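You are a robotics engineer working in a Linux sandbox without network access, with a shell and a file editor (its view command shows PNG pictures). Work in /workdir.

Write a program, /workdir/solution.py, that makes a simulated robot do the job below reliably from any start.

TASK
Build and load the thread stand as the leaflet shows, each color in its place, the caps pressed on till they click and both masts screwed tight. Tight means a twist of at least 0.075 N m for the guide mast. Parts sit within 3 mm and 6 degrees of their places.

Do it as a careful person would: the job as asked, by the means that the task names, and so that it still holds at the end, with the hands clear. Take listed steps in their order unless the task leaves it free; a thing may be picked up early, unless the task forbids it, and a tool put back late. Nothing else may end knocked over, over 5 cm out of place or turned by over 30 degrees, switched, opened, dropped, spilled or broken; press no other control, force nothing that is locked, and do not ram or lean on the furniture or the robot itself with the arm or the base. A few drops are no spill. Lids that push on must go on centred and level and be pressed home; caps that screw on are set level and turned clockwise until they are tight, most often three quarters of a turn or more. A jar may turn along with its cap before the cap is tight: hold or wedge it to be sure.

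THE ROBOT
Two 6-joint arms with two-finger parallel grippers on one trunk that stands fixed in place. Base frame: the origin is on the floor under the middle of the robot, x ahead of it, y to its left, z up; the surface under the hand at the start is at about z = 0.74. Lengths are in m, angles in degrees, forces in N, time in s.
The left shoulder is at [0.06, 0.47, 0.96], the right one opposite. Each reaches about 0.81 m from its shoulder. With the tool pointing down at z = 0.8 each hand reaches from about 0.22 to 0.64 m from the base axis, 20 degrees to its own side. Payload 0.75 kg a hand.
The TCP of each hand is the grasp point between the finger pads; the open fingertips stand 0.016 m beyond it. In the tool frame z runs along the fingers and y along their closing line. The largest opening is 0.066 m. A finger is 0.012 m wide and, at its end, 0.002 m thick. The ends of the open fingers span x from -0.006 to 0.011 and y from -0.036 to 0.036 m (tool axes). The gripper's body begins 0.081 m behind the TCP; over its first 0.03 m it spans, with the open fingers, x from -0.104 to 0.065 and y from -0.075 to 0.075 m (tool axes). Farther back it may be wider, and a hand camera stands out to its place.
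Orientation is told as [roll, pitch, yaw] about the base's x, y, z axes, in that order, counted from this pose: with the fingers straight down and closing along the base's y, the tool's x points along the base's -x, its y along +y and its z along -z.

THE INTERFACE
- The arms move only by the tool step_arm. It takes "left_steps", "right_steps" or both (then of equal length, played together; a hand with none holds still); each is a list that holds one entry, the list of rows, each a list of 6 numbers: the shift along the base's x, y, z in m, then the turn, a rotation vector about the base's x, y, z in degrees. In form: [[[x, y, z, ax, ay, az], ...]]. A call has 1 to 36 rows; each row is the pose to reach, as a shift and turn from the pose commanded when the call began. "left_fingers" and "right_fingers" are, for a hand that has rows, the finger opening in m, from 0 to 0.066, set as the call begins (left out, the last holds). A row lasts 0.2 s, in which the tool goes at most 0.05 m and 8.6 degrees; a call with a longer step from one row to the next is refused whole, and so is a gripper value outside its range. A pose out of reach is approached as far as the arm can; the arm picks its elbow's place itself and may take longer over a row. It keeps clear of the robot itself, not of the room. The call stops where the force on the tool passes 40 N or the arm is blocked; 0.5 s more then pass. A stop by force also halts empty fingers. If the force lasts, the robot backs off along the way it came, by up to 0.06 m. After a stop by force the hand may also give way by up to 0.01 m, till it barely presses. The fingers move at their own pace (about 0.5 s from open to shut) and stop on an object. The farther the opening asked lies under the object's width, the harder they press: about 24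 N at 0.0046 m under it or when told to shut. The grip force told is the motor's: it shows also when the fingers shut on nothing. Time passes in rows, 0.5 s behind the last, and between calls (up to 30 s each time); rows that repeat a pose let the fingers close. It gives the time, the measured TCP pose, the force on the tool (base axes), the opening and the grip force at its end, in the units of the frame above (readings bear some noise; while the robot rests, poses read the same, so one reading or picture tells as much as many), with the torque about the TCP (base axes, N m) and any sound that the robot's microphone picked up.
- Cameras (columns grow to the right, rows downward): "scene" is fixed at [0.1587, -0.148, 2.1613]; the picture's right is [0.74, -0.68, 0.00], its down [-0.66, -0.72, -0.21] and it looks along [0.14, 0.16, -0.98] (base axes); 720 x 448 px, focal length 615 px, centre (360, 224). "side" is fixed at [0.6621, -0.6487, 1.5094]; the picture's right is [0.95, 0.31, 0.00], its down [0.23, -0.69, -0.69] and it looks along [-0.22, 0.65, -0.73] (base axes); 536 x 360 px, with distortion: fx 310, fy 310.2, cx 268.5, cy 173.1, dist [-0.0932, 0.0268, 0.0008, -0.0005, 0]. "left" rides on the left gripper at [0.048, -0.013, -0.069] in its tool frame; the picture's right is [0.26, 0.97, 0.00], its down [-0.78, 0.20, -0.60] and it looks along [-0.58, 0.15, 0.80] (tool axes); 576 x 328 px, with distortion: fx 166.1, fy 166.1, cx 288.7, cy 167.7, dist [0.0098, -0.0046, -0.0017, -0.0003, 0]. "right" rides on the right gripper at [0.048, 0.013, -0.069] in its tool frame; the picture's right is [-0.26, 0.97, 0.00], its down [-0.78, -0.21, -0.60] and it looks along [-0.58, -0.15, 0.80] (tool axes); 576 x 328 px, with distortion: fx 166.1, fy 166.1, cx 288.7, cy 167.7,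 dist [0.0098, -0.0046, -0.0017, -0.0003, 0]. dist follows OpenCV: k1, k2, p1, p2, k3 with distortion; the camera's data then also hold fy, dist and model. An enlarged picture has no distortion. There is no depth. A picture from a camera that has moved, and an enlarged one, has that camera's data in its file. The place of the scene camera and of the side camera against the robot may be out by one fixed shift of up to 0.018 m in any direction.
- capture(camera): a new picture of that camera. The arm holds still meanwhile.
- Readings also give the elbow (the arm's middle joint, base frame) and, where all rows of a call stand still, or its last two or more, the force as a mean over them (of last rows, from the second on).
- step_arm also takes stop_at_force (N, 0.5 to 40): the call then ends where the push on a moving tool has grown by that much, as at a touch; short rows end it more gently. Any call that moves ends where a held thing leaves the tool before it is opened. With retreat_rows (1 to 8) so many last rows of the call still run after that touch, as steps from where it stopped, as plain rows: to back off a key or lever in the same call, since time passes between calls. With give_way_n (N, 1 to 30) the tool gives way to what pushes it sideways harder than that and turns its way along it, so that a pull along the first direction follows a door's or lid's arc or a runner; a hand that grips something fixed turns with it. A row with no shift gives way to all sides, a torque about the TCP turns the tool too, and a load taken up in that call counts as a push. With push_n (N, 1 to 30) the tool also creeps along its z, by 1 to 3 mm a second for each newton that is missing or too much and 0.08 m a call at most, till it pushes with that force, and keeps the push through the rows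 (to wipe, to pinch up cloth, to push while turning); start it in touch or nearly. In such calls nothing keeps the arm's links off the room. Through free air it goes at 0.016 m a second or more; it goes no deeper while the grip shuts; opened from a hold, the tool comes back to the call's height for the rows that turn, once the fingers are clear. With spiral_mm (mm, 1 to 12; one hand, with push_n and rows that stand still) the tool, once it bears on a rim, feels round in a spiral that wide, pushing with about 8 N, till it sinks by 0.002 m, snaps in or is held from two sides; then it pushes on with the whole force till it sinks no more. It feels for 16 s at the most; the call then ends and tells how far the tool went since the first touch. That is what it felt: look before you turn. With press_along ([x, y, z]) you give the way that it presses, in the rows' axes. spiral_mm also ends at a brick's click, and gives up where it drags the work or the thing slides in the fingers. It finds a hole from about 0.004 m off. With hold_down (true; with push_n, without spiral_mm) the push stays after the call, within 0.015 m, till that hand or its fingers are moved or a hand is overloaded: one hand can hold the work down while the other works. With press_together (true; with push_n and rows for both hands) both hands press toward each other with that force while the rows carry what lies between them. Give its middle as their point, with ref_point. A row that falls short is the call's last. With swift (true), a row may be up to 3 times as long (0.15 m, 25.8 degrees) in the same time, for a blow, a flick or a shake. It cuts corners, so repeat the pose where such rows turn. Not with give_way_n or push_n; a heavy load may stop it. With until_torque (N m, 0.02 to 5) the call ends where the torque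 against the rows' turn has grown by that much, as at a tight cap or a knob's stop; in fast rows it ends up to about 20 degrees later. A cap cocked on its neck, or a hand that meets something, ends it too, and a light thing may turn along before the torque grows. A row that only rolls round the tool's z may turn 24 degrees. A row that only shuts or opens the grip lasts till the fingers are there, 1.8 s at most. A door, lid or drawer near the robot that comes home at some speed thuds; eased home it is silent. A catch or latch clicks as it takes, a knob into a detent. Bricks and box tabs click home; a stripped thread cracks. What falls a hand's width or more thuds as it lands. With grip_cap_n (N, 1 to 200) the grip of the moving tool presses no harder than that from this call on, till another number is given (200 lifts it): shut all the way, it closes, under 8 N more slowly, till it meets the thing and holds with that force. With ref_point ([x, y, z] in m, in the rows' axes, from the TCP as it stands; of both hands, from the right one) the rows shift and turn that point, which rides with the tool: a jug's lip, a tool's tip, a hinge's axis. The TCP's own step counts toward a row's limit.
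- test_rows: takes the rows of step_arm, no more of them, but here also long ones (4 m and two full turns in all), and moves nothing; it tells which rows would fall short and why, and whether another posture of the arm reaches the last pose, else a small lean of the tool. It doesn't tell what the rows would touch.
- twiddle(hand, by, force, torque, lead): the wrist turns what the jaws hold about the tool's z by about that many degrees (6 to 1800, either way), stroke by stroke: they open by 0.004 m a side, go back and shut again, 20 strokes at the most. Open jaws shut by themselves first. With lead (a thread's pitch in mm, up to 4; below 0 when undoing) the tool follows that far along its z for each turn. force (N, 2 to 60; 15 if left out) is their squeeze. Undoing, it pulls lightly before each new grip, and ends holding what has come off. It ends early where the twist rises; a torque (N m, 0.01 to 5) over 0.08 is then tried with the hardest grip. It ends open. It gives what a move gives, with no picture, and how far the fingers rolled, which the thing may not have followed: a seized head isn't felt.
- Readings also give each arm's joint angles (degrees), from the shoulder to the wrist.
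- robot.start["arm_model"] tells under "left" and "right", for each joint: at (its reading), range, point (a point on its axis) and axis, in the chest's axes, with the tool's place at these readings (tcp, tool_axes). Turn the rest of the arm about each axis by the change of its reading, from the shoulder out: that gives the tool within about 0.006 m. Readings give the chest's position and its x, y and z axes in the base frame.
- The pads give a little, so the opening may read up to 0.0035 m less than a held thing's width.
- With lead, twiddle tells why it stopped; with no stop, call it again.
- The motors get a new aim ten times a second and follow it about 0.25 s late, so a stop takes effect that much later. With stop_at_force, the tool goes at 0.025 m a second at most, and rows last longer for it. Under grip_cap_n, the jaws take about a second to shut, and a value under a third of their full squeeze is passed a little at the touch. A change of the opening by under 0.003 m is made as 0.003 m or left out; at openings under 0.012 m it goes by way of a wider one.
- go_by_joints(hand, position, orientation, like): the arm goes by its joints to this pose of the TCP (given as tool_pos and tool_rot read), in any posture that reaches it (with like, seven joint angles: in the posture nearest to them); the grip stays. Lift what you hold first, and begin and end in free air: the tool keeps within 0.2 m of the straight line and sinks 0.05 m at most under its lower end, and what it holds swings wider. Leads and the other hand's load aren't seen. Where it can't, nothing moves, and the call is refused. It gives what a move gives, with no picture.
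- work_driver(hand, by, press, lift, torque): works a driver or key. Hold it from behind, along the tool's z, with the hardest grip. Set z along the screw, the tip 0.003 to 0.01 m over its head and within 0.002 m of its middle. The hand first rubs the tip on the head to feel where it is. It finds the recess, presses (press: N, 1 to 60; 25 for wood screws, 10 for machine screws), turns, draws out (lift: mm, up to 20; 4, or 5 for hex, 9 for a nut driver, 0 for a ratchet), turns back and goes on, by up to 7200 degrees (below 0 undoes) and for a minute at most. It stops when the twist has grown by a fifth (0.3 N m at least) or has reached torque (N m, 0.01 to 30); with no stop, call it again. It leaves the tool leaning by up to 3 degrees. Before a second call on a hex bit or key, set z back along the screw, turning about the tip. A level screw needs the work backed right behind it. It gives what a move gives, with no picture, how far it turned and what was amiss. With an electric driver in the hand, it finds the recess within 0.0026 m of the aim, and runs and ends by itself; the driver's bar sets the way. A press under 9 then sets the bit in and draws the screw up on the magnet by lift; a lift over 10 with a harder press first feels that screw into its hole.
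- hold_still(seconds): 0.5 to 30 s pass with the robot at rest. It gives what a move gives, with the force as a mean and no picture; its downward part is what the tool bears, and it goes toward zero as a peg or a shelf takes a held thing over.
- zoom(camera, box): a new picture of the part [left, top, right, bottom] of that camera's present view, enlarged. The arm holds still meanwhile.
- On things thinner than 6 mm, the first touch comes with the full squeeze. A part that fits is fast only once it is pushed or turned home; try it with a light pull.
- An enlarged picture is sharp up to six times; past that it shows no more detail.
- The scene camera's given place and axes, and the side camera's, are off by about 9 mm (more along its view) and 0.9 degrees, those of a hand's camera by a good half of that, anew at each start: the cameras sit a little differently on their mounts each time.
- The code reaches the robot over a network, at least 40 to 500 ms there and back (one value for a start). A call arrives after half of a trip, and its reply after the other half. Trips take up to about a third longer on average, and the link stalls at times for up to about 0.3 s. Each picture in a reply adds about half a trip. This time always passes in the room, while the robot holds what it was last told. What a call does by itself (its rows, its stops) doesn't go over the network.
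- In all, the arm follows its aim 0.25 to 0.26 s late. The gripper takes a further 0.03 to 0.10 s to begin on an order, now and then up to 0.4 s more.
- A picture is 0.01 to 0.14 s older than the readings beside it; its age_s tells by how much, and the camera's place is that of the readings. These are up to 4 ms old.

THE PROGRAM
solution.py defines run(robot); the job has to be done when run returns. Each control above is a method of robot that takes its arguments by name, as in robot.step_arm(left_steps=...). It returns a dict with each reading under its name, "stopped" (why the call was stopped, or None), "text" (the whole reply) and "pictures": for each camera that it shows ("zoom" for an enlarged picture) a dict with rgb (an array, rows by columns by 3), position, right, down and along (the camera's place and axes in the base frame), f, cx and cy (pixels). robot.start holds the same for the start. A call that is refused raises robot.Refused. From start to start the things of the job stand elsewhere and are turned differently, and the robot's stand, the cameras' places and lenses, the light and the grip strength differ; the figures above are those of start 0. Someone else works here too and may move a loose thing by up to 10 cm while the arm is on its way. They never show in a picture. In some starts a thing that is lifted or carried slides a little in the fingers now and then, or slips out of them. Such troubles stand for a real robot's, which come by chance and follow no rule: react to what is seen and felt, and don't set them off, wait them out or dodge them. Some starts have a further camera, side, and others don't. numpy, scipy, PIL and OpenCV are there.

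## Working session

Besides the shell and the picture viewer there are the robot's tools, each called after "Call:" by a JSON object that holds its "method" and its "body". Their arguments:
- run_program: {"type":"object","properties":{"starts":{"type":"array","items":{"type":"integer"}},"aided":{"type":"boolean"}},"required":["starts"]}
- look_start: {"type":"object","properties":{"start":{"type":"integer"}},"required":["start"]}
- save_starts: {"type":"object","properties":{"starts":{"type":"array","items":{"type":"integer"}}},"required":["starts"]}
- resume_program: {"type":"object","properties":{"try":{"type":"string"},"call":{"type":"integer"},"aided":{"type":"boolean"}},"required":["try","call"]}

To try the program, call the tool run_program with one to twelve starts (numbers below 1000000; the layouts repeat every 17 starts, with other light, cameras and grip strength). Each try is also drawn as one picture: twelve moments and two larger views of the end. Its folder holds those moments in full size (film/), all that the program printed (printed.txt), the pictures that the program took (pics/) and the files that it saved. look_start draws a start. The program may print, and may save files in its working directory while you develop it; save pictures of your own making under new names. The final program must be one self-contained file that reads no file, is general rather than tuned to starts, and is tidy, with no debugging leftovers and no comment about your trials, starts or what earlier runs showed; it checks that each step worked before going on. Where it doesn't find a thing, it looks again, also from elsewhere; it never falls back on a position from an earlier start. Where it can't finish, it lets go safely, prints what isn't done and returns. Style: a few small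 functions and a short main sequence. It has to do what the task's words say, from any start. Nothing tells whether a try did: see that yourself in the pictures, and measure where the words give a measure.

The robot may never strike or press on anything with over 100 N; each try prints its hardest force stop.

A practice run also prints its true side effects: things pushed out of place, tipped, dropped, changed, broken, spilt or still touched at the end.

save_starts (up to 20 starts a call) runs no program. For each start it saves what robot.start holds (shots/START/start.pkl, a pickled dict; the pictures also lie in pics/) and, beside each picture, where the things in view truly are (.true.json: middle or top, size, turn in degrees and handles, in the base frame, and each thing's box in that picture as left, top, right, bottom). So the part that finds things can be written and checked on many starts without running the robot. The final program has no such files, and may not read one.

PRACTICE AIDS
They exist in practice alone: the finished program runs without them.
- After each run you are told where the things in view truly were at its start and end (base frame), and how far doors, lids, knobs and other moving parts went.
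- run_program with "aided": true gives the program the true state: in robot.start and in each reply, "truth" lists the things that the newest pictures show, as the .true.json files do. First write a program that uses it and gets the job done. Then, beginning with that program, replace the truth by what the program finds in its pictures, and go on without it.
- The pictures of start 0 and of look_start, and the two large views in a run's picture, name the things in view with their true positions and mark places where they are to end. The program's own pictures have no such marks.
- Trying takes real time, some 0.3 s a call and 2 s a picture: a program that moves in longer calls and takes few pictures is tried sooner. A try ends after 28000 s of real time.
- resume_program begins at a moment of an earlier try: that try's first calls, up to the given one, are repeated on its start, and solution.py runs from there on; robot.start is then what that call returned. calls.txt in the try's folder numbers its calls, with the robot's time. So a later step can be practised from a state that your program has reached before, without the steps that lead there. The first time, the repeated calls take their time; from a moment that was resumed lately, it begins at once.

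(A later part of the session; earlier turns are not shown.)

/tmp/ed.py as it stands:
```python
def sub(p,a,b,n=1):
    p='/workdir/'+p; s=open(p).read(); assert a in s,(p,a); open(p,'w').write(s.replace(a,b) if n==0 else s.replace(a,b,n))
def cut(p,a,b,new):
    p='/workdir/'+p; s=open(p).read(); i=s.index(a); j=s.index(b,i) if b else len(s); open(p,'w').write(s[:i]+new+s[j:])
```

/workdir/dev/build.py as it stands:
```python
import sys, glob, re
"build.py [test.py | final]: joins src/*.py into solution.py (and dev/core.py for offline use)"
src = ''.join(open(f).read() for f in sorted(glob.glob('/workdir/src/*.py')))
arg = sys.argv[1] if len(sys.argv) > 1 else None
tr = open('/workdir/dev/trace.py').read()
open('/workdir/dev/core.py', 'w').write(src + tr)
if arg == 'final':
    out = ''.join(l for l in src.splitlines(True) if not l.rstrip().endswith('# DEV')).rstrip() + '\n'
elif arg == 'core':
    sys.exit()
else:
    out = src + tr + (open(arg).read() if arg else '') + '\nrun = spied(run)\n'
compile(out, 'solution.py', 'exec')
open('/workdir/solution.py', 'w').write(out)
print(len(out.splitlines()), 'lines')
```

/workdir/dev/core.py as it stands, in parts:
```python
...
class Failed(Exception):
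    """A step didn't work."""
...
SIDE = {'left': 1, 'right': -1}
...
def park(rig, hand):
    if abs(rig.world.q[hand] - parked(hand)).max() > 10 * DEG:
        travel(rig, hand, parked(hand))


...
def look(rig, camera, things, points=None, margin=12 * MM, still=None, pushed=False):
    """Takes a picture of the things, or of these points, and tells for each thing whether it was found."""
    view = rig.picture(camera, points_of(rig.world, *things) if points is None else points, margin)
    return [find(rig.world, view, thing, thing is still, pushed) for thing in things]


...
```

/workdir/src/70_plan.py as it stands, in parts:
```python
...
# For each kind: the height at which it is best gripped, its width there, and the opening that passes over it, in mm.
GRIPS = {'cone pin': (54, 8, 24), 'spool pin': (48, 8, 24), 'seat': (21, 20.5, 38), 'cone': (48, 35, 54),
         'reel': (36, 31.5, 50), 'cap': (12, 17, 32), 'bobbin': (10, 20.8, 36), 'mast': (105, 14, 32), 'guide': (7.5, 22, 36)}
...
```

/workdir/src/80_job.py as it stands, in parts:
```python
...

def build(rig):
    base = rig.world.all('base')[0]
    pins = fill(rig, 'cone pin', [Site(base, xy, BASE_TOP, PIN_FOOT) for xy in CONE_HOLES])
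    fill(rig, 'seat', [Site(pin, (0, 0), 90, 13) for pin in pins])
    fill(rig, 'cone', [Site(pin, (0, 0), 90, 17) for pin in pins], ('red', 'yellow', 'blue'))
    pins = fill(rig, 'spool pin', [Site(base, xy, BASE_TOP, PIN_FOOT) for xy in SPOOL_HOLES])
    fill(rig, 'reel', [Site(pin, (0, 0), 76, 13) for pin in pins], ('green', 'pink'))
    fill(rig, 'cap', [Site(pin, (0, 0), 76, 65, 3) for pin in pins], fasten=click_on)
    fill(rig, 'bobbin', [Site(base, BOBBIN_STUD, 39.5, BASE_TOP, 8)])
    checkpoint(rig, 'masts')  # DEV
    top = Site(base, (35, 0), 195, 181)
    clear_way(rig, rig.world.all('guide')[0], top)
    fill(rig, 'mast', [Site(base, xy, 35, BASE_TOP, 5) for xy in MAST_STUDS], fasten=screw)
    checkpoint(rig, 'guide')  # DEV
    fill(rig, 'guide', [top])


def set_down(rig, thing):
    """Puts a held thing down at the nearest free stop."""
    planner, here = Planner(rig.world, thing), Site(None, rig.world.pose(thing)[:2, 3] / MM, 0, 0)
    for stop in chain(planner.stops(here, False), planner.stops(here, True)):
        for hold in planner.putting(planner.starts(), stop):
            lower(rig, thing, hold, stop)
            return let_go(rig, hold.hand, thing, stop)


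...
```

```bash
cd /workdir; cat > /tmp/e5.py <<'E'
exec(open('/tmp/ed.py').read())
sub('src/70_plan.py', "'cone': (48, 35, 54)", "'cone': (37, 37, 54)")
p = 'src/80_job.py'
sub(p, '''def set_down(rig, thing):''', '''def inspect(rig):
    """Sees from above that the uppermost parts are all still in their places."""
    world = rig.world
    for hand in SIDE:
        park(rig, hand)
    things = [t for t in world.things if t.kind in ('base', 'cone', 'cap', 'bobbin', 'guide')]
    gone = [t for t, found in zip(things, look(rig, 'scene', things)) if found is False]
    for thing in gone:
        thing.done = False
    if gone:
        raise Failed('not all has stayed in its place')


def set_down(rig, thing):''')
sub(p, "        build(rig)\n", "        build(rig)\n        inspect(rig)\n")
E
python /tmp/e5.py; for f in runs/039_*/trace.txt runs/040_*/trace.txt; do awk -v f=${f:5:12} '/== leg guide.*goal held/{on=1; printf "\n%s %s %s:", f, $5, $7} on && /^#[0-9]+ (over|read|seen|down|left)/{s=$0; sub(/^#[0-9]+ /,"",s); sub(/\] .*/,"]",s); printf " %s", s} on && / press /{printf "."} on && /^Trying/{printf " TRY"}' $f; done | cut -c1-420
```

```text
039_start100 right 5.6: over [0.9 -0.1 26.7] read [1.0 1.2 8.6] seen [0.7 0.7 8.4] down [1.6 0.7 8.3] left guide [0.1 0.3 1.4]
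039_start90/ right 4.2: over [-1.0 0.7 24.6] read [0.4 -1.0 9.4] seen [0.5 -0.8 9.5] down [-0.1 0.1 1.2] left guide [0.1 -0.1 0.5]
039_start91/ right 4.5: over [0.9 -1.4 23.8] over [-0.4 0.2 20.9] read [-0.5 0.2 6.1] seen [-0.4 0.3 6.2] down [0.0 0.4 1.5] left guide [0.0 0.1 0.6]
039_start92/ right 5.5: over [-0.1 0.3 26.5] read [0.1 0.3 7.4] seen [0.6 0.3 7.3] down [1.1 0.8 2.3] left guide [0.8 0.6 1.8] TRY
039_start93/ right 5.9: over [-1.2 0.0 28.0] read [-0.7 -0.4 7.1] seen [-0.6 -0.4 6.6] down [-0.7 0.4 0.5] left guide [-0.0 0.4 0.1]
039_start94/ right 4.3: over [-1.6 1.4 29.8] over [-1.0 -0.0 20.5] read [1.1 -0.3 8.4] seen [0.8 -0.3 8.2] down [0.6 0.8 1.6] left guide [0.7 0.5 0.8]
039_start95/ right 1.5: over [2.9 -0.2 30.3] over [0.1 0.4 21.6] read [-0.1 -0.3 8.5] seen [0.0 -0.1 9.3] over [-0.0 0.6 24.6] read [1.5 -0.0 10.1].. seen [-0.6 -0.2 11.4] over [0.0 2.1 30.0] read [0.7 0.7 7.5] seen [0.2 0.5 6.8] down [0.9 0.6 -0.0] left guide [0.7 0.1 0.6]
039_start96/ left 1.6: over [1.4 -0.4 24.2] read [0.5 -0.9 10.2].. seen [0.4 -1.1 10.5] over [-0.9 -2.1 27.5] over [-1.4 -3.5 19.2] over [-2.0 -2.9 16.3] read [-1.6 -3.0 15.3]..... seen [1.4 0.2 12.7] over [0.5 1.5 21.7] over [1.6 1.6 17.2] over [1.3 0.3 17.8] read [2.7 -0.9 9.4] seen [2.1 -0.9 9.6] down [2.3 -1.1 10.1] left guide [0.7 -0.1 1.6] TRY
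039_start97/ right 5.5: over [3.1 -0.2 25.6] over [1.0 0.1 23.1] read [0.3 0.5 10.5]. seen [-0.1 -0.9 8.5] over [0.4 1.0 28.6] read [-0.3 -0.7 7.0] seen [-0.0 -0.4 7.5] down [0.2 -0.1 2.1] left guide [0.3 -0.1 0.8]
039_start99/ right 5.6: over [1.1 1.0 27.0] read [1.4 0.6 8.2] seen [1.9 0.7 8.3] down [2.3 0.8 9.0] left guide [0.1 -0.3 0.0]
040_start103 right 2.6: over [2.7 0.3 27.9] over [1.2 -0.3 21.8] read [0.5 0.8 6.9] seen [0.5 1.0 7.3] down [0.5 0.5 1.7] left guide [-0.1 0.4 0.2]
040_start105 left 5.3: over [0.8 -0.1 28.6] read [-0.9 -0.6 3.0] seen [-0.3 -0.4 2.8] down [-0.1 -0.1 0.9] left guide [0.2 -0.1 -0.3]
040_start108 right 1.9: over [0.4 -0.0 25.9] read [-0.5 -0.5 5.6] seen [-0.3 -0.4 4.2] down [-0.7 -0.7 1.1] left guide [-0.1 -0.3 0.2]
040_start115 right 5.4: over [2.2 -0.7 25.3] over [0.1 0.7 21.7] read [0.5 0.4 8.1] seen [0.3 0.5 6.4] down [0.1 1.0 8.3] left guide [-1.2 0.6 1.5]
040_start118 right 6.7: over [1.6 0.9 27.1] over [0.8 -1.0 20.7] read [0.6 -0.0 8.1] seen [0.6 0.2 8.2] down [1.6 0.2 9.6] left guide [-0.2 0.3 0.7]
040_start135 right 5.6: over [-2.5 3.8 16.6] over [1.3 -1.2 20.4] over [0.1 2.4 24.0] read [1.6 0.1 6.7] seen [1.8 0.4 8.9] over [-1.3 0.4 24.9] read [1.1 -0.4 6.6] seen [1.0 -0.1 6.2] down [1.9 1.1 1.1] left guide [0.9 0.5 0.4]
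```

```bash
cd /workdir; sed -i 's/^DROP_P, DROP_N = .*/DROP_P, DROP_N = [2.5, 0.3, 2, 2.5, 0.6, 0.3, 0.3, 0.6, 0.3], 3/' dev/t_drop.py; python dev/build.py dev/t_drop.py; tail -3 solution.py
```

```text
1984 lines
DROP_P, DROP_N = [2.5, 0.3, 2, 2.5, 0.6, 0.3, 0.3, 0.6, 0.3], 3

run = spied(run)
```

Call:
{"method": "run_program", "body": {"starts": [144,145,146,147,148,149,150,151,152,153,154,155]}}

```text
start 144: the program ran to its end; ended at 1867 s after 993 calls; force stops 0; side effects: none; picture: runs/042_start144/film.png
truly, at the start (base frame, m): thread stand base middle [0.475, -0.112, 0.759], turned -89.0 degrees; cone pin middle [0.504, -0.313, 0.791], turned -91.0 degrees; cone seat middle [0.322, 0.061, 0.756], turned -141.0 degrees; thread cone middle [0.347, -0.083, 0.775], turned 138.0 degrees; cone pin middle [0.503, -0.363, 0.791], turned -91.0 degrees; cone seat middle [0.405, 0.36, 0.756], turned 118.0 degrees; thread cone middle [0.429, 0.118, 0.775], turned 162.0 degrees; cone pin middle [0.502, -0.413, 0.791], turned -91.0 degrees; cone seat middle [0.354, 0.14, 0.756], turned 63.0 degrees; thread cone middle [0.308, 0.265, 0.775], turned -35.0 degrees; spool pin middle [0.454, -0.337, 0.784], turned -91.0 degrees; thread reel middle [0.542, 0.247, 0.765], turned -25.0 degrees; spool pin middle [0.453, -0.387, 0.784], turned -91.0 degrees; thread reel middle [0.518, 0.093, 0.765], turned -133.0 degrees; wound bobbin middle [0.46, -0.469, 0.746], turned 147.0 degrees; thread guide middle [0.598, -0.085, 0.756], turned -92.0 degrees
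truly, at the end (base frame, m): thread stand base middle [0.473, -0.106, 0.759], turned -89.0 degrees; cone pin middle [0.507, -0.036, 0.793], turned -75.0 degrees; cone seat middle [0.509, -0.176, 0.778], turned -157.0 degrees; thread cone middle [0.508, -0.036, 0.801], turned 155.0 degrees; cone pin middle [0.508, -0.106, 0.793], turned -44.0 degrees; cone seat middle [0.507, -0.036, 0.778], turned 69.0 degrees; thread cone middle [0.508, -0.106, 0.801], turned 106.0 degrees; cone pin middle [0.509, -0.176, 0.793], turned -44.0 degrees; cone seat middle [0.508, -0.106, 0.778], turned 6.0 degrees; thread cone middle [0.51, -0.176, 0.801], turned -99.0 degrees; spool pin middle [0.437, -0.037, 0.786], turned -45.0 degrees; thread reel middle [0.437, -0.037, 0.787], turned -53.0 degrees; spool pin middle [0.439, -0.177, 0.786], turned -61.0 degrees; thread reel middle [0.439, -0.177, 0.787], turned -129.0 degrees; wound bobbin middle [0.438, -0.107, 0.768], turned 136.0 degrees; thread guide middle [0.508, -0.105, 0.927], turned -89.0 degrees
DROP cone pin at [510.0 -300.4 854.5] call 56
Trying again, as it was dropped.
DROP seat at [323.9 56.8 814.8] call 154
Trying again, as it was dropped.
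Trying again, as the yellow cone is not where it was.
DROP spool pin at [462.0 -283.1 849.0] call 403
Trying again, as it was dropped.
CK masts call 589
CK guide call 966
real time 4084 s, cpu 501 s, calls 993

start 145: the program ran to its end; ended at 2406 s after 992 calls; force stops 0; side effects: none; picture: runs/042_start145/film.png
truly, at the start (base frame, m): thread stand base middle [0.476, -0.072, 0.759], turned -93.0 degrees; cone pin middle [0.5, -0.27, 0.791], turned -90.0 degrees; cone seat middle [0.374, 0.132, 0.756], turned 113.0 degrees; thread cone middle [0.512, 0.203, 0.775], turned 17.0 degrees; cone pin middle [0.5, -0.32, 0.791], turned -90.0 degrees; cone seat middle [0.338, 0.296, 0.756], turned 121.0 degrees; thread cone middle [0.359, 0.38, 0.775], turned 17.0 degrees; cone pin middle [0.5, -0.37, 0.791], turned -90.0 degrees; cone seat middle [0.63, 0.297, 0.756], turned -163.0 degrees; thread cone middle [0.421, 0.225, 0.775], turned -41.0 degrees; spool pin middle [0.45, -0.295, 0.784], turned -90.0 degrees; thread reel middle [0.323, 0.201, 0.765], turned 3.0 degrees; spool pin middle [0.45, -0.345, 0.784], turned -90.0 degrees; thread reel middle [0.45, 0.314, 0.765], turned 121.0 degrees; wound bobbin middle [0.335, -0.292, 0.746], turned 152.0 degrees; thread guide middle [0.62, -0.11, 0.756], turned -94.0 degrees
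truly, at the end (base frame, m): thread stand base middle [0.473, -0.065, 0.759], turned -93.0 degrees; cone pin middle [0.511, 0.003, 0.793], turned -175.0 degrees; cone seat middle [0.505, -0.136, 0.778], turned 53.0 degrees; thread cone middle [0.512, 0.004, 0.801], turned 63.0 degrees; cone pin middle [0.508, -0.067, 0.793], turned -48.0 degrees; cone seat middle [0.512, 0.003, 0.778], turned 70.0 degrees; thread cone middle [0.508, -0.066, 0.801], turned 22.0 degrees; cone pin middle [0.505, -0.136, 0.793], turned -45.0 degrees; cone seat middle [0.508, -0.067, 0.778], turned 136.0 degrees; thread cone middle [0.506, -0.137, 0.801], turned -110.0 degrees; spool pin middle [0.442, 0.006, 0.786], turned -18.0 degrees; thread reel middle [0.442, 0.006, 0.787], turned 22.0 degrees; spool pin middle [0.435, -0.133, 0.786], turned -129.0 degrees; thread reel middle [0.435, -0.134, 0.787], turned 80.0 degrees; wound bobbin middle [0.438, -0.063, 0.768], turned 100.0 degrees; thread guide middle [0.508, -0.067, 0.927], turned -93.0 degrees
DROP cone pin at [532.5 -109.0 854.3] call 56
Trying again, as it was dropped.
Trying again, as the left arm was held up (stopped in row 6 (left hand): the held thing left the tool; the com
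DROP seat at [373.8 244.6 857.9] call 268
Trying again, as it was dropped.
Trying again, as the blue cone is not where it was.
DROP spool pin at [456.8 -303.8 850.5] call 466
Trying again, as it was dropped.
CK masts call 652
CK guide call 968
real time 4438 s, cpu 528 s, calls 992

start 146: the program ran to its end; ended at 2272 s after 965 calls; force stops 0; side effects: none; picture: runs/042_start146/film.png
truly, at the start (base frame, m): thread stand base middle [0.461, -0.058, 0.759], turned -91.0 degrees; cone pin middle [0.46, -0.277, 0.791], turned -87.0 degrees; cone seat middle [0.402, 0.256, 0.756], turned -147.0 degrees; thread cone middle [0.286, 0.247, 0.775], turned -158.0 degrees; cone pin middle [0.463, -0.327, 0.791], turned -87.0 degrees; cone seat middle [0.323, 0.046, 0.756], turned -130.0 degrees; thread cone middle [0.456, 0.162, 0.775], turned 139.0 degrees; cone pin middle [0.465, -0.377, 0.791], turned -87.0 degrees; cone seat middle [0.329, 0.159, 0.756], turned 105.0 degrees; thread cone middle [0.364, 0.463, 0.775], turned -177.0 degrees; spool pin middle [0.411, -0.305, 0.784], turned -87.0 degrees; thread reel middle [0.57, 0.212, 0.765], turned 13.0 degrees; spool pin middle [0.414, -0.355, 0.784], turned -87.0 degrees; thread reel middle [0.502, 0.312, 0.765], turned -127.0 degrees; wound bobbin middle [0.655, -0.35, 0.746], turned 146.0 degrees; thread guide middle [0.605, -0.05, 0.756], turned -90.0 degrees
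truly, at the end (base frame, m): thread stand base middle [0.457, -0.059, 0.759], turned -91.0 degrees; cone pin middle [0.494, 0.011, 0.793], turned -30.0 degrees; cone seat middle [0.494, 0.01, 0.778], turned -132.0 degrees; thread cone middle [0.493, 0.01, 0.801], turned 161.0 degrees; cone pin middle [0.493, -0.059, 0.793], turned -46.0 degrees; cone seat middle [0.491, -0.129, 0.778], turned -144.0 degrees; thread cone middle [0.493, -0.06, 0.801], turned 136.0 degrees; cone pin middle [0.491, -0.129, 0.793], turned -54.0 degrees; cone seat middle [0.493, -0.06, 0.778], turned 60.0 degrees; thread cone middle [0.492, -0.128, 0.801], turned 122.0 degrees; spool pin middle [0.423, 0.012, 0.786], turned -49.0 degrees; thread reel middle [0.423, 0.012, 0.787], turned -49.0 degrees; spool pin middle [0.421, -0.128, 0.786], turned -73.0 degrees; thread reel middle [0.421, -0.128, 0.787], turned -135.0 degrees; wound bobbin middle [0.422, -0.057, 0.768], turned 129.0 degrees; thread guide middle [0.492, -0.06, 0.927], turned -91.0 degrees
DROP cone pin at [502.2 -175.9 856.2] call 107
Trying again, as it was dropped.
Trying again, as the yellow cone is not where it was.
DROP red cone at [432.4 164.3 861.7] call 343
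Trying again, as it was dropped.
DROP green reel at [534.5 142.2 862.7] call 509
Trying again, as it was dropped.
CK masts call 634
CK guide call 941
real time 4283 s, cpu 512 s, calls 965

start 147: the program ran to its end; ended at 663 s after 343 calls; force stops 0; side effects: none; picture: runs/042_start147/film.png
truly, at the start (base frame, m): thread stand base middle [0.478, -0.012, 0.759], turned -89.0 degrees; cone pin middle [0.434, -0.218, 0.791], turned -100.0 degrees; cone seat middle [0.313, 0.318, 0.756], turned -86.0 degrees; thread cone middle [0.409, 0.383, 0.775], turned -174.0 degrees; cone pin middle [0.425, -0.268, 0.791], turned -100.0 degrees; cone seat middle [0.356, 0.082, 0.756], turned -49.0 degrees; thread cone middle [0.437, 0.206, 0.775], turned -92.0 degrees; cone pin middle [0.416, -0.317, 0.791], turned -100.0 degrees; cone seat middle [0.356, 0.205, 0.756], turned 122.0 degrees; thread cone middle [0.501, 0.315, 0.775], turned 166.0 degrees; spool pin middle [0.38, -0.234, 0.784], turned -100.0 degrees; thread reel middle [0.626, 0.375, 0.765], turned -17.0 degrees; spool pin middle [0.371, -0.283, 0.784], turned -100.0 degrees; thread reel middle [0.588, 0.483, 0.765], turned 153.0 degrees; wound bobbin middle [0.3, -0.203, 0.746], turned -169.0 degrees; thread guide middle [0.614, 0.035, 0.756], turned -93.0 degrees
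truly, at the end (base frame, m): thread stand base middle [0.478, -0.012, 0.759], turned -89.0 degrees; cone pin middle [0.51, -0.108, 0.807], turned -106.0 degrees; cone seat middle [0.313, 0.318, 0.756], turned -86.0 degrees; thread cone middle [0.409, 0.383, 0.775], turned -174.0 degrees; cone pin middle [0.425, -0.268, 0.791], turned -100.0 degrees; cone seat middle [0.356, 0.082, 0.756], turned -49.0 degrees; thread cone middle [0.437, 0.206, 0.775], turned -92.0 degrees; cone pin middle [0.416, -0.317, 0.791], turned -100.0 degrees; cone seat middle [0.356, 0.205, 0.756], turned 122.0 degrees; thread cone middle [0.501, 0.315, 0.775], turned 166.0 degrees; spool pin middle [0.38, -0.234, 0.784], turned -100.0 degrees; thread reel middle [0.626, 0.375, 0.765], turned -17.0 degrees; spool pin middle [0.371, -0.283, 0.784], turned -100.0 degrees; thread reel middle [0.588, 0.483, 0.765], turned 153.0 degrees; wound bobbin middle [0.3, -0.203, 0.746], turned -169.0 degrees; thread guide middle [0.624, 0.035, 0.756], turned -88.0 degrees
DROP cone pin at [476.2 -30.1 859.5] call 56
Trying again, as it was dropped.
Trying again, as no hand can bring the cone pin to its place.
Trying again, as the fingers missed the cone pin.
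Trying again, as the cone pin does not go in.
Trying again, as the cone pin is not where it was.
Trying again, as the cone pin is not where it was.
Giving up, as the cone pin is not where it was. Not in place: guide, cap, cap, red cone, blue cone, yellow con
real time 1297 s, cpu 191 s, calls 343

start 148: the program ran to its end; ended at 639 s after 308 calls; force stops 0; side effects: none; picture: runs/042_start148/film.png
truly, at the start (base frame, m): thread stand base middle [0.476, 0.024, 0.759], turned -91.0 degrees; cone pin middle [0.503, -0.206, 0.791], turned -90.0 degrees; cone seat middle [0.626, 0.421, 0.756], turned -57.0 degrees; thread cone middle [0.339, 0.173, 0.775], turned -45.0 degrees; cone pin middle [0.503, -0.256, 0.791], turned -90.0 degrees; cone seat middle [0.315, 0.394, 0.756], turned 57.0 degrees; thread cone middle [0.404, 0.393, 0.775], turned -79.0 degrees; cone pin middle [0.503, -0.306, 0.791], turned -90.0 degrees; cone seat middle [0.615, 0.321, 0.756], turned -158.0 degrees; thread cone middle [0.354, -0.02, 0.775], turned 38.0 degrees; spool pin middle [0.453, -0.231, 0.784], turned -90.0 degrees; thread reel middle [0.307, 0.3, 0.765], turned -60.0 degrees; spool pin middle [0.453, -0.281, 0.784], turned -90.0 degrees; thread reel middle [0.694, 0.155, 0.765], turned -102.0 degrees; wound bobbin middle [0.338, -0.289, 0.746], turned -32.0 degrees; thread guide middle [0.604, -0.007, 0.756], turned -91.0 degrees
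truly, at the end (base frame, m): thread stand base middle [0.476, 0.024, 0.759], turned -91.0 degrees; cone pin middle [0.513, 0.093, 0.793], turned 8.0 degrees; cone seat middle [0.626, 0.421, 0.756], turned -57.0 degrees; thread cone middle [0.339, 0.173, 0.775], turned -45.0 degrees; cone pin middle [0.339, 0.064, 0.744], turned -160.0 degrees; cone seat middle [0.315, 0.394, 0.756], turned 57.0 degrees; thread cone middle [0.404, 0.393, 0.775], turned -79.0 degrees; cone pin middle [0.502, -0.307, 0.791], turned -90.0 degrees; cone seat middle [0.615, 0.321, 0.756], turned -158.0 degrees; thread cone middle [0.354, -0.02, 0.775], turned 38.0 degrees; spool pin middle [0.452, -0.232, 0.784], turned -90.0 degrees; thread reel middle [0.307, 0.3, 0.765], turned -60.0 degrees; spool pin middle [0.452, -0.282, 0.784], turned -90.0 degrees; thread reel middle [0.694, 0.155, 0.765], turned -102.0 degrees; wound bobbin middle [0.338, -0.289, 0.746], turned -32.0 degrees; thread guide middle [0.604, -0.007, 0.756], turned -91.0 degrees
DROP cone pin at [503.4 -218.7 877.2] call 80
Trying again, as it was dropped.
Trying again, as the cone pin does not go in.
Trying again, as no hand can bring the cone pin to its place.
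Trying again, as no hand can bring the cone pin to its place.
Trying again, as no hand can bring the cone pin to its place.
Trying again, as no hand can bring the cone pin to its place.
Giving up, as no hand can bring the cone pin to its place. Not in place: guide, cap, cap, red cone, blue cone,
real time 1146 s, cpu 159 s, calls 308

start 149: the program ran to its end; ended at 2044 s after 1100 calls; force stops 0; side effects: none; picture: runs/042_start149/film.png
truly, at the start (base frame, m): thread stand base middle [0.519, -0.018, 0.759], turned -91.0 degrees; cone pin middle [0.446, -0.289, 0.791], turned -99.0 degrees; cone seat middle [0.378, 0.105, 0.756], turned -80.0 degrees; thread cone middle [0.537, 0.362, 0.775], turned 11.0 degrees; cone pin middle [0.438, -0.338, 0.791], turned -99.0 degrees; cone seat middle [0.375, 0.35, 0.756], turned -9.0 degrees; thread cone middle [0.358, 0.268, 0.775], turned 167.0 degrees; cone pin middle [0.43, -0.388, 0.791], turned -99.0 degrees; cone seat middle [0.439, 0.219, 0.756], turned 163.0 degrees; thread cone middle [0.363, -0.017, 0.775], turned 65.0 degrees; spool pin middle [0.393, -0.306, 0.784], turned -99.0 degrees; thread reel middle [0.681, 0.154, 0.765], turned 76.0 degrees; spool pin middle [0.385, -0.355, 0.784], turned -99.0 degrees; thread reel middle [0.599, 0.224, 0.765], turned 152.0 degrees; wound bobbin middle [0.398, -0.489, 0.746], turned 124.0 degrees; thread guide middle [0.647, -0.117, 0.756], turned -86.0 degrees
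truly, at the end (base frame, m): thread stand base middle [0.517, -0.018, 0.759], turned -90.0 degrees; cone pin middle [0.551, 0.052, 0.793], turned -75.0 degrees; cone seat middle [0.552, -0.089, 0.778], turned -91.0 degrees; thread cone middle [0.552, 0.052, 0.801], turned -26.0 degrees; cone pin middle [0.552, -0.018, 0.793], turned 10.0 degrees; cone seat middle [0.551, 0.052, 0.778], turned -74.0 degrees; thread cone middle [0.553, -0.018, 0.801], turned -154.0 degrees; cone pin middle [0.552, -0.088, 0.793], turned -112.0 degrees; cone seat middle [0.552, -0.018, 0.778], turned -105.0 degrees; thread cone middle [0.553, -0.089, 0.801], turned 42.0 degrees; spool pin middle [0.481, 0.051, 0.786], turned -54.0 degrees; thread reel middle [0.482, 0.051, 0.787], turned -152.0 degrees; spool pin middle [0.482, -0.089, 0.786], turned -128.0 degrees; thread reel middle [0.483, -0.089, 0.787], turned 175.0 degrees; wound bobbin middle [0.482, -0.019, 0.768], turned 160.0 degrees; thread guide middle [0.551, -0.018, 0.927], turned -90.0 degrees
DROP cone pin at [489.1 -228.3 844.3] call 86
Trying again, as it was dropped.
DROP spool pin at [390.1 -352.6 846.2] call 381
Trying again, as it was dropped.
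DROP green reel at [678.2 158.6 816.9] call 510
Trying again, as it was dropped.
CK masts call 668
Trying again, as the mast or its place is not where it was.
Trying again, as the mast or its place is not where it was.
Trying again, as the mast or its place is not where it was.
Trying again, as the right arm was held up (stopped in row 6 (right hand): the held thing left the tool; the c
CK guide call 1059
real time 4233 s, cpu 529 s, calls 1100

start 150: the program ran to its end; ended at 2563 s after 1373 calls; force stops 0; side effects: ts cone blue on the floor; ts spool pink is still touched; picture: runs/042_start150/film.png
truly, at the start (base frame, m): thread stand base middle [0.509, -0.17, 0.759], turned -86.0 degrees; cone pin middle [0.55, -0.37, 0.791], turned -90.0 degrees; cone seat middle [0.515, 0.088, 0.756], turned -167.0 degrees; thread cone middle [0.579, 0.201, 0.775], turned 46.0 degrees; cone pin middle [0.55, -0.42, 0.791], turned -90.0 degrees; cone seat middle [0.382, 0.015, 0.756], turned 73.0 degrees; thread cone middle [0.622, 0.125, 0.775], turned 114.0 degrees; cone pin middle [0.55, -0.47, 0.791], turned -90.0 degrees; cone seat middle [0.402, 0.134, 0.756], turned 57.0 degrees; thread cone middle [0.397, 0.288, 0.775], turned -129.0 degrees; spool pin middle [0.5, -0.395, 0.784], turned -90.0 degrees; thread reel middle [0.618, 0.021, 0.765], turned 77.0 degrees; spool pin middle [0.5, -0.445, 0.784], turned -90.0 degrees; thread reel middle [0.421, 0.205, 0.765], turned 20.0 degrees; wound bobbin middle [0.648, -0.374, 0.746], turned -146.0 degrees; thread guide middle [0.697, -0.132, 0.756], turned -99.0 degrees
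truly, at the end (base frame, m): thread stand base middle [0.51, -0.17, 0.759], turned -86.0 degrees; cone pin middle [0.54, -0.099, 0.793], turned -41.0 degrees; cone seat middle [0.545, -0.167, 0.778], turned 171.0 degrees; thread cone middle [0.541, -0.1, 0.801], turned 51.0 degrees; cone pin middle [0.545, -0.167, 0.793], turned -41.0 degrees; cone seat middle [0.549, -0.237, 0.778], turned 25.0 degrees; thread cone middle [0.545, -0.166, 0.801], turned 51.0 degrees; cone pin middle [0.549, -0.238, 0.793], turned -54.0 degrees; cone seat middle [0.54, -0.099, 0.778], turned -4.0 degrees; thread cone middle [0.158, -0.274, 0.018], turned -152.0 degrees; spool pin middle [0.47, -0.103, 0.786], turned -30.0 degrees; thread reel middle [0.618, 0.021, 0.765], turned 77.0 degrees; spool pin middle [0.479, -0.242, 0.786], turned -65.0 degrees; thread reel middle [0.066, -0.315, 1.006], turned -175.0 degrees; wound bobbin middle [0.648, -0.374, 0.746], turned -146.0 degrees; thread guide middle [0.697, -0.132, 0.756], turned -99.0 degrees
DROP blue cone at [361.8 -162.1 841.7] call 230
Trying again, as it was dropped.
Trying again, as the blue cone was not found.
Trying again, as the blue cone was not found.
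Trying again, as the blue cone was not found.
Trying again, as the blue cone was not found.
Trying again, as the blue cone was not found.
SKIP blue cone the blue cone was not found
DROP spool pin at [498.8 -395.2 828.4] call 1156
Trying again, as it was dropped.
DROP pink reel at [388.5 -175.1 838.2] call 1237
Trying again, as it was dropped.
Trying again, as the pink reel or its place is not where it was.
Trying again, as the pink reel or its place is not where it was.
Trying again, as the pink reel or its place is not where it was.
Trying again, as the pink reel or its place is not where it was.
Trying again, as the pink reel or its place is not where it was.
Giving up, as the pink reel or its place is not where it was. Not in place: guide, cap, cap, green reel, pink
real time 4171 s, cpu 918 s, calls 1373

start 151: the program ran to its end; ended at 2191 s after 957 calls; force stops 0; side effects: none; picture: runs/042_start151/film.png
truly, at the start (base frame, m): thread stand base middle [0.465, -0.05, 0.759], turned -90.0 degrees; cone pin middle [0.495, -0.315, 0.791], turned -84.0 degrees; cone seat middle [0.663, 0.146, 0.756], turned -21.0 degrees; thread cone middle [0.419, 0.313, 0.775], turned 33.0 degrees; cone pin middle [0.5, -0.365, 0.791], turned -84.0 degrees; cone seat middle [0.516, 0.177, 0.756], turned -7.0 degrees; thread cone middle [0.342, 0.018, 0.775], turned 86.0 degrees; cone pin middle [0.505, -0.415, 0.791], turned -84.0 degrees; cone seat middle [0.669, 0.24, 0.756], turned -171.0 degrees; thread cone middle [0.534, 0.254, 0.775], turned 168.0 degrees; spool pin middle [0.447, -0.345, 0.784], turned -84.0 degrees; thread reel middle [0.458, 0.412, 0.765], turned 109.0 degrees; spool pin middle [0.452, -0.395, 0.784], turned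 -84.0 degrees; thread reel middle [0.324, 0.264, 0.765], turned 164.0 degrees; wound bobbin middle [0.35, -0.122, 0.746], turned -161.0 degrees; thread guide middle [0.621, -0.044, 0.756], turned -92.0 degrees
truly, at the end (base frame, m): thread stand base middle [0.461, -0.049, 0.759], turned -89.0 degrees; cone pin middle [0.495, 0.022, 0.793], turned 2.0 degrees; cone seat middle [0.497, -0.048, 0.778], turned -11.0 degrees; thread cone middle [0.495, 0.02, 0.801], turned -22.0 degrees; cone pin middle [0.497, -0.048, 0.793], turned -159.0 degrees; cone seat middle [0.498, -0.118, 0.778], turned -84.0 degrees; thread cone middle [0.496, -0.047, 0.801], turned 98.0 degrees; cone pin middle [0.498, -0.118, 0.793], turned -45.0 degrees; cone seat middle [0.495, 0.021, 0.778], turned 176.0 degrees; thread cone middle [0.499, -0.118, 0.801], turned 74.0 degrees; spool pin middle [0.425, 0.021, 0.786], turned -9.0 degrees; thread reel middle [0.426, 0.021, 0.787], turned 62.0 degrees; spool pin middle [0.428, -0.12, 0.786], turned -42.0 degrees; thread reel middle [0.428, -0.119, 0.787], turned 162.0 degrees; wound bobbin middle [0.427, -0.049, 0.768], turned -129.0 degrees; thread guide middle [0.496, -0.049, 0.927], turned -89.0 degrees
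DROP cone pin at [528.4 -141.2 857.8] call 81
Trying again, as it was dropped.
DROP blue cone at [425.9 139.2 840.4] call 302
Trying again, as it was dropped.
CK masts call 580
CK guide call 891
DROP guide at [626.5 -45.0 864.8] call 900
Trying again, as it was dropped.
Trying again, as the guide does not sit in its place.
real time 4249 s, cpu 491 s, calls 957

start 152: the program ran to its end; ended at 2452 s after 1216 calls; force stops 0; side effects: none; picture: runs/042_start152/film.png
truly, at the start (base frame, m): thread stand base middle [0.525, -0.12, 0.759], turned -91.0 degrees; cone pin middle [0.553, -0.352, 0.791], turned -84.0 degrees; cone seat middle [0.384, 0.344, 0.756], turned -126.0 degrees; thread cone middle [0.583, 0.13, 0.775], turned -82.0 degrees; cone pin middle [0.559, -0.401, 0.791], turned -84.0 degrees; cone seat middle [0.335, 0.127, 0.756], turned 81.0 degrees; thread cone middle [0.513, 0.204, 0.775], turned 149.0 degrees; cone pin middle [0.564, -0.451, 0.791], turned -84.0 degrees; cone seat middle [0.428, 0.192, 0.756], turned 44.0 degrees; thread cone middle [0.405, 0.08, 0.775], turned 159.0 degrees; spool pin middle [0.506, -0.382, 0.784], turned -84.0 degrees; thread reel middle [0.558, 0.327, 0.765], turned -50.0 degrees; spool pin middle [0.512, -0.432, 0.784], turned -84.0 degrees; thread reel middle [0.398, -0.167, 0.765], turned 79.0 degrees; wound bobbin middle [0.419, -0.438, 0.746], turned -112.0 degrees; thread guide middle [0.66, -0.068, 0.756], turned -86.0 degrees
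truly, at the end (base frame, m): thread stand base middle [0.517, -0.114, 0.759], turned -88.0 degrees; cone pin middle [0.551, -0.043, 0.793], turned -46.0 degrees; cone seat middle [0.551, -0.043, 0.778], turned -174.0 degrees; thread cone middle [0.551, -0.044, 0.801], turned 176.0 degrees; cone pin middle [0.552, -0.113, 0.793], turned 135.0 degrees; cone seat middle [0.554, -0.183, 0.778], turned 17.0 degrees; thread cone middle [0.552, -0.114, 0.801], turned 115.0 degrees; cone pin middle [0.554, -0.183, 0.793], turned -44.0 degrees; cone seat middle [0.552, -0.113, 0.778], turned 63.0 degrees; thread cone middle [0.555, -0.184, 0.801], turned 113.0 degrees; spool pin middle [0.48, -0.045, 0.786], turned -12.0 degrees; thread reel middle [0.48, -0.045, 0.787], turned -42.0 degrees; spool pin middle [0.484, -0.185, 0.786], turned -22.0 degrees; thread reel middle [0.485, -0.185, 0.787], turned 78.0 degrees; wound bobbin middle [0.483, -0.115, 0.768], turned -145.0 degrees; thread guide middle [0.552, -0.113, 0.927], turned -89.0 degrees
DROP cone pin at [554.7 -407.5 827.1] call 78
Trying again, as it was dropped.
Trying again, as the cone pin does not sit in its place.
Trying again, as no hand can bring the cone pin to its place.
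Trying again, as no hand can bring the cone pin to its place.
Trying again, as no hand can bring the cone pin to its place.
Trying again, as the blue cone is not where it was.
DROP red cone at [613.4 63.6 891.5] call 458
Trying again, as it was dropped.
DROP spool pin at [513.6 -308.1 847.8] call 571
Trying again, as it was dropped.
CK masts call 759
CK guide call 1189
real time 4735 s, cpu 616 s, calls 1216

start 153: the program ran to its end; ended at 2232 s after 1086 calls; force stops 0; side effects: none; picture: runs/042_start153/film.png
truly, at the start (base frame, m): thread stand base middle [0.468, 0.061, 0.759], turned -84.0 degrees; cone pin middle [0.533, -0.159, 0.791], turned -104.0 degrees; cone seat middle [0.414, 0.306, 0.756], turned 6.0 degrees; thread cone middle [0.564, 0.338, 0.775], turned 146.0 degrees; cone pin middle [0.521, -0.208, 0.791], turned -104.0 degrees; cone seat middle [0.321, 0.059, 0.756], turned 83.0 degrees; thread cone middle [0.699, 0.26, 0.775], turned -1.0 degrees; cone pin middle [0.508, -0.256, 0.791], turned -104.0 degrees; cone seat middle [0.337, 0.381, 0.756], turned 1.0 degrees; thread cone middle [0.427, 0.394, 0.775], turned 168.0 degrees; spool pin middle [0.478, -0.171, 0.784], turned -104.0 degrees; thread reel middle [0.465, 0.493, 0.765], turned 62.0 degrees; spool pin middle [0.466, -0.22, 0.784], turned -104.0 degrees; thread reel middle [0.348, 0.48, 0.765], turned -20.0 degrees; wound bobbin middle [0.483, -0.37, 0.746], turned 80.0 degrees; thread guide middle [0.64, 0.045, 0.756], turned -89.0 degrees
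truly, at the end (base frame, m): thread stand base middle [0.465, 0.062, 0.759], turned -82.0 degrees; cone pin middle [0.49, 0.136, 0.793], turned -36.0 degrees; cone seat middle [0.501, 0.066, 0.778], turned -33.0 degrees; thread cone middle [0.49, 0.135, 0.801], turned 119.0 degrees; cone pin middle [0.5, 0.066, 0.793], turned -125.0 degrees; cone seat middle [0.511, -0.002, 0.778], turned 74.0 degrees; thread cone middle [0.501, 0.066, 0.801], turned 70.0 degrees; cone pin middle [0.51, -0.002, 0.793], turned -97.0 degrees; cone seat middle [0.49, 0.135, 0.778], turned -92.0 degrees; thread cone middle [0.511, -0.003, 0.801], turned 79.0 degrees; spool pin middle [0.421, 0.126, 0.786], turned 7.0 degrees; thread reel middle [0.421, 0.125, 0.787], turned 24.0 degrees; spool pin middle [0.441, -0.013, 0.786], turned -133.0 degrees; thread reel middle [0.441, -0.013, 0.787], turned -36.0 degrees; wound bobbin middle [0.431, 0.057, 0.768], turned 95.0 degrees; thread guide middle [0.562, 0.051, 0.744], turned -88.0 degrees
DROP yellow cone at [626.1 172.3 863.6] call 233
Trying again, as it was dropped.
DROP spool pin at [456.6 -69.3 848.3] call 399
Trying again, as it was dropped.
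CK masts call 634
CK guide call 981
DROP guide at [590.9 48.1 941.2] call 991
Trying again, as it was dropped.
Trying again, as no hand can bring the guide to its place.
Trying again, as no hand can bring the guide to its place.
Trying again, as no hand can bring the guide to its place.
Trying again, as no hand can bring the guide to its place.
Trying again, as no hand can bring the guide to its place.
Giving up, as no hand can bring the guide to its place. Not in place: guide.
real time 4436 s, cpu 542 s, calls 1086

start 154: the program ran to its end; ended at 1993 s after 947 calls; force stops 0; side effects: none; picture: runs/042_start154/film.png
truly, at the start (base frame, m): thread stand base middle [0.468, -0.067, 0.759], turned -86.0 degrees; cone pin middle [0.537, -0.292, 0.791], turned -98.0 degrees; cone seat middle [0.313, -0.073, 0.756], turned 101.0 degrees; thread cone middle [0.563, 0.15, 0.775], turned -128.0 degrees; cone pin middle [0.53, -0.342, 0.791], turned -98.0 degrees; cone seat middle [0.519, 0.311, 0.756], turned -73.0 degrees; thread cone middle [0.392, 0.209, 0.775], turned -57.0 degrees; cone pin middle [0.523, -0.391, 0.791], turned -98.0 degrees; cone seat middle [0.352, 0.389, 0.756], turned 32.0 degrees; thread cone middle [0.701, -0.107, 0.775], turned -55.0 degrees; spool pin middle [0.484, -0.31, 0.784], turned -98.0 degrees; thread reel middle [0.307, 0.097, 0.765], turned 27.0 degrees; spool pin middle [0.477, -0.36, 0.784], turned -98.0 degrees; thread reel middle [0.334, 0.008, 0.765], turned -139.0 degrees; wound bobbin middle [0.405, -0.358, 0.746], turned -63.0 degrees; thread guide middle [0.604, -0.097, 0.756], turned -87.0 degrees
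truly, at the end (base frame, m): thread stand base middle [0.464, -0.067, 0.759], turned -87.0 degrees; cone pin middle [0.495, 0.005, 0.793], turned -43.0 degrees; cone seat middle [0.504, -0.135, 0.778], turned 82.0 degrees; thread cone middle [0.497, 0.006, 0.801], turned -139.0 degrees; cone pin middle [0.499, -0.066, 0.793], turned -41.0 degrees; cone seat middle [0.499, -0.066, 0.778], turned -67.0 degrees; thread cone middle [0.499, -0.067, 0.801], turned -71.0 degrees; cone pin middle [0.503, -0.135, 0.793], turned -95.0 degrees; cone seat middle [0.496, 0.005, 0.778], turned 42.0 degrees; thread cone middle [0.681, -0.049, 0.758], turned 44.0 degrees; spool pin middle [0.425, 0.0, 0.786], turned -174.0 degrees; thread reel middle [0.425, 0.0, 0.787], turned 30.0 degrees; spool pin middle [0.433, -0.139, 0.786], turned -71.0 degrees; thread reel middle [0.433, -0.139, 0.787], turned -151.0 degrees; wound bobbin middle [0.43, -0.069, 0.768], turned -44.0 degrees; thread guide middle [0.499, -0.065, 0.927], turned -87.0 degrees
DROP blue cone at [689.6 -97.6 832.4] call 202
Trying again, as it was dropped.
Trying again, as no hand can bring the blue cone to its place.
Trying again, as no hand can bring the blue cone to its place.
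Trying again, as no hand can bring the blue cone to its place.
Trying again, as no hand can bring the blue cone to its place.
Trying again, as no hand can bring the blue cone to its place.
SKIP blue cone no hand can bring the blue cone to its place
DROP spool pin at [486.6 -310.8 840.0] call 353
Trying again, as it was dropped.
DROP green reel at [305.0 96.2 804.5] call 484
Trying again, as it was dropped.
CK masts call 612
CK guide call 923
real time 3855 s, cpu 464 s, calls 947

start 155: the program ran to its end; ended at 2358 s after 1031 calls; force stops 0; side effects: none; picture: runs/042_start155/film.png
truly, at the start (base frame, m): thread stand base middle [0.465, 0.05, 0.759], turned -90.0 degrees; cone pin middle [0.5, -0.17, 0.791], turned -90.0 degrees; cone seat middle [0.32, 0.301, 0.756], turned 116.0 degrees; thread cone middle [0.62, 0.218, 0.775], turned -53.0 degrees; cone pin middle [0.5, -0.22, 0.791], turned -90.0 degrees; cone seat middle [0.418, 0.387, 0.756], turned 137.0 degrees; thread cone middle [0.592, 0.506, 0.775], turned -158.0 degrees; cone pin middle [0.5, -0.27, 0.791], turned -90.0 degrees; cone seat middle [0.407, 0.547, 0.756], turned -122.0 degrees; thread cone middle [0.45, 0.292, 0.775], turned -114.0 degrees; spool pin middle [0.45, -0.195, 0.784], turned -90.0 degrees; thread reel middle [0.318, 0.201, 0.765], turned 161.0 degrees; spool pin middle [0.45, -0.245, 0.784], turned -90.0 degrees; thread reel middle [0.305, 0.106, 0.765], turned 148.0 degrees; wound bobbin middle [0.594, -0.254, 0.746], turned -88.0 degrees; thread guide middle [0.602, -0.007, 0.756], turned -86.0 degrees
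truly, at the end (base frame, m): thread stand base middle [0.458, 0.055, 0.759], turned -88.0 degrees; cone pin middle [0.49, 0.126, 0.793], turned -166.0 degrees; cone seat middle [0.496, -0.014, 0.778], turned 160.0 degrees; thread cone middle [0.489, 0.126, 0.801], turned -58.0 degrees; cone pin middle [0.493, 0.056, 0.793], turned 16.0 degrees; cone seat middle [0.493, 0.056, 0.778], turned -52.0 degrees; thread cone middle [0.494, 0.057, 0.801], turned 148.0 degrees; cone pin middle [0.496, -0.014, 0.793], turned -93.0 degrees; cone seat middle [0.49, 0.126, 0.778], turned 162.0 degrees; thread cone middle [0.496, -0.015, 0.801], turned -78.0 degrees; spool pin middle [0.421, 0.123, 0.786], turned 17.0 degrees; thread reel middle [0.421, 0.123, 0.787], turned 165.0 degrees; spool pin middle [0.425, -0.017, 0.786], turned -57.0 degrees; thread reel middle [0.426, -0.017, 0.787], turned 128.0 degrees; wound bobbin middle [0.423, 0.054, 0.768], turned -34.0 degrees; thread guide middle [0.493, 0.056, 0.927], turned -88.0 degrees
DROP cone pin at [505.9 -164.1 884.8] call 58
Trying again, as it was dropped.
Trying again, as the fingers missed the cone pin.
Trying again, as the left arm was held up (it fell short).
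Trying again, as the left arm was held up (stopped in row 9 (left hand): the held thing left the tool; the com
DROP spool pin at [447.2 -193.7 818.9] call 418
Trying again, as it was dropped.
CK masts call 633
DROP mast at [479.8 187.3 951.7] call 664
Trying again, as it was dropped.
CK guide call 1006
real time 4464 s, cpu 561 s, calls 1031
```

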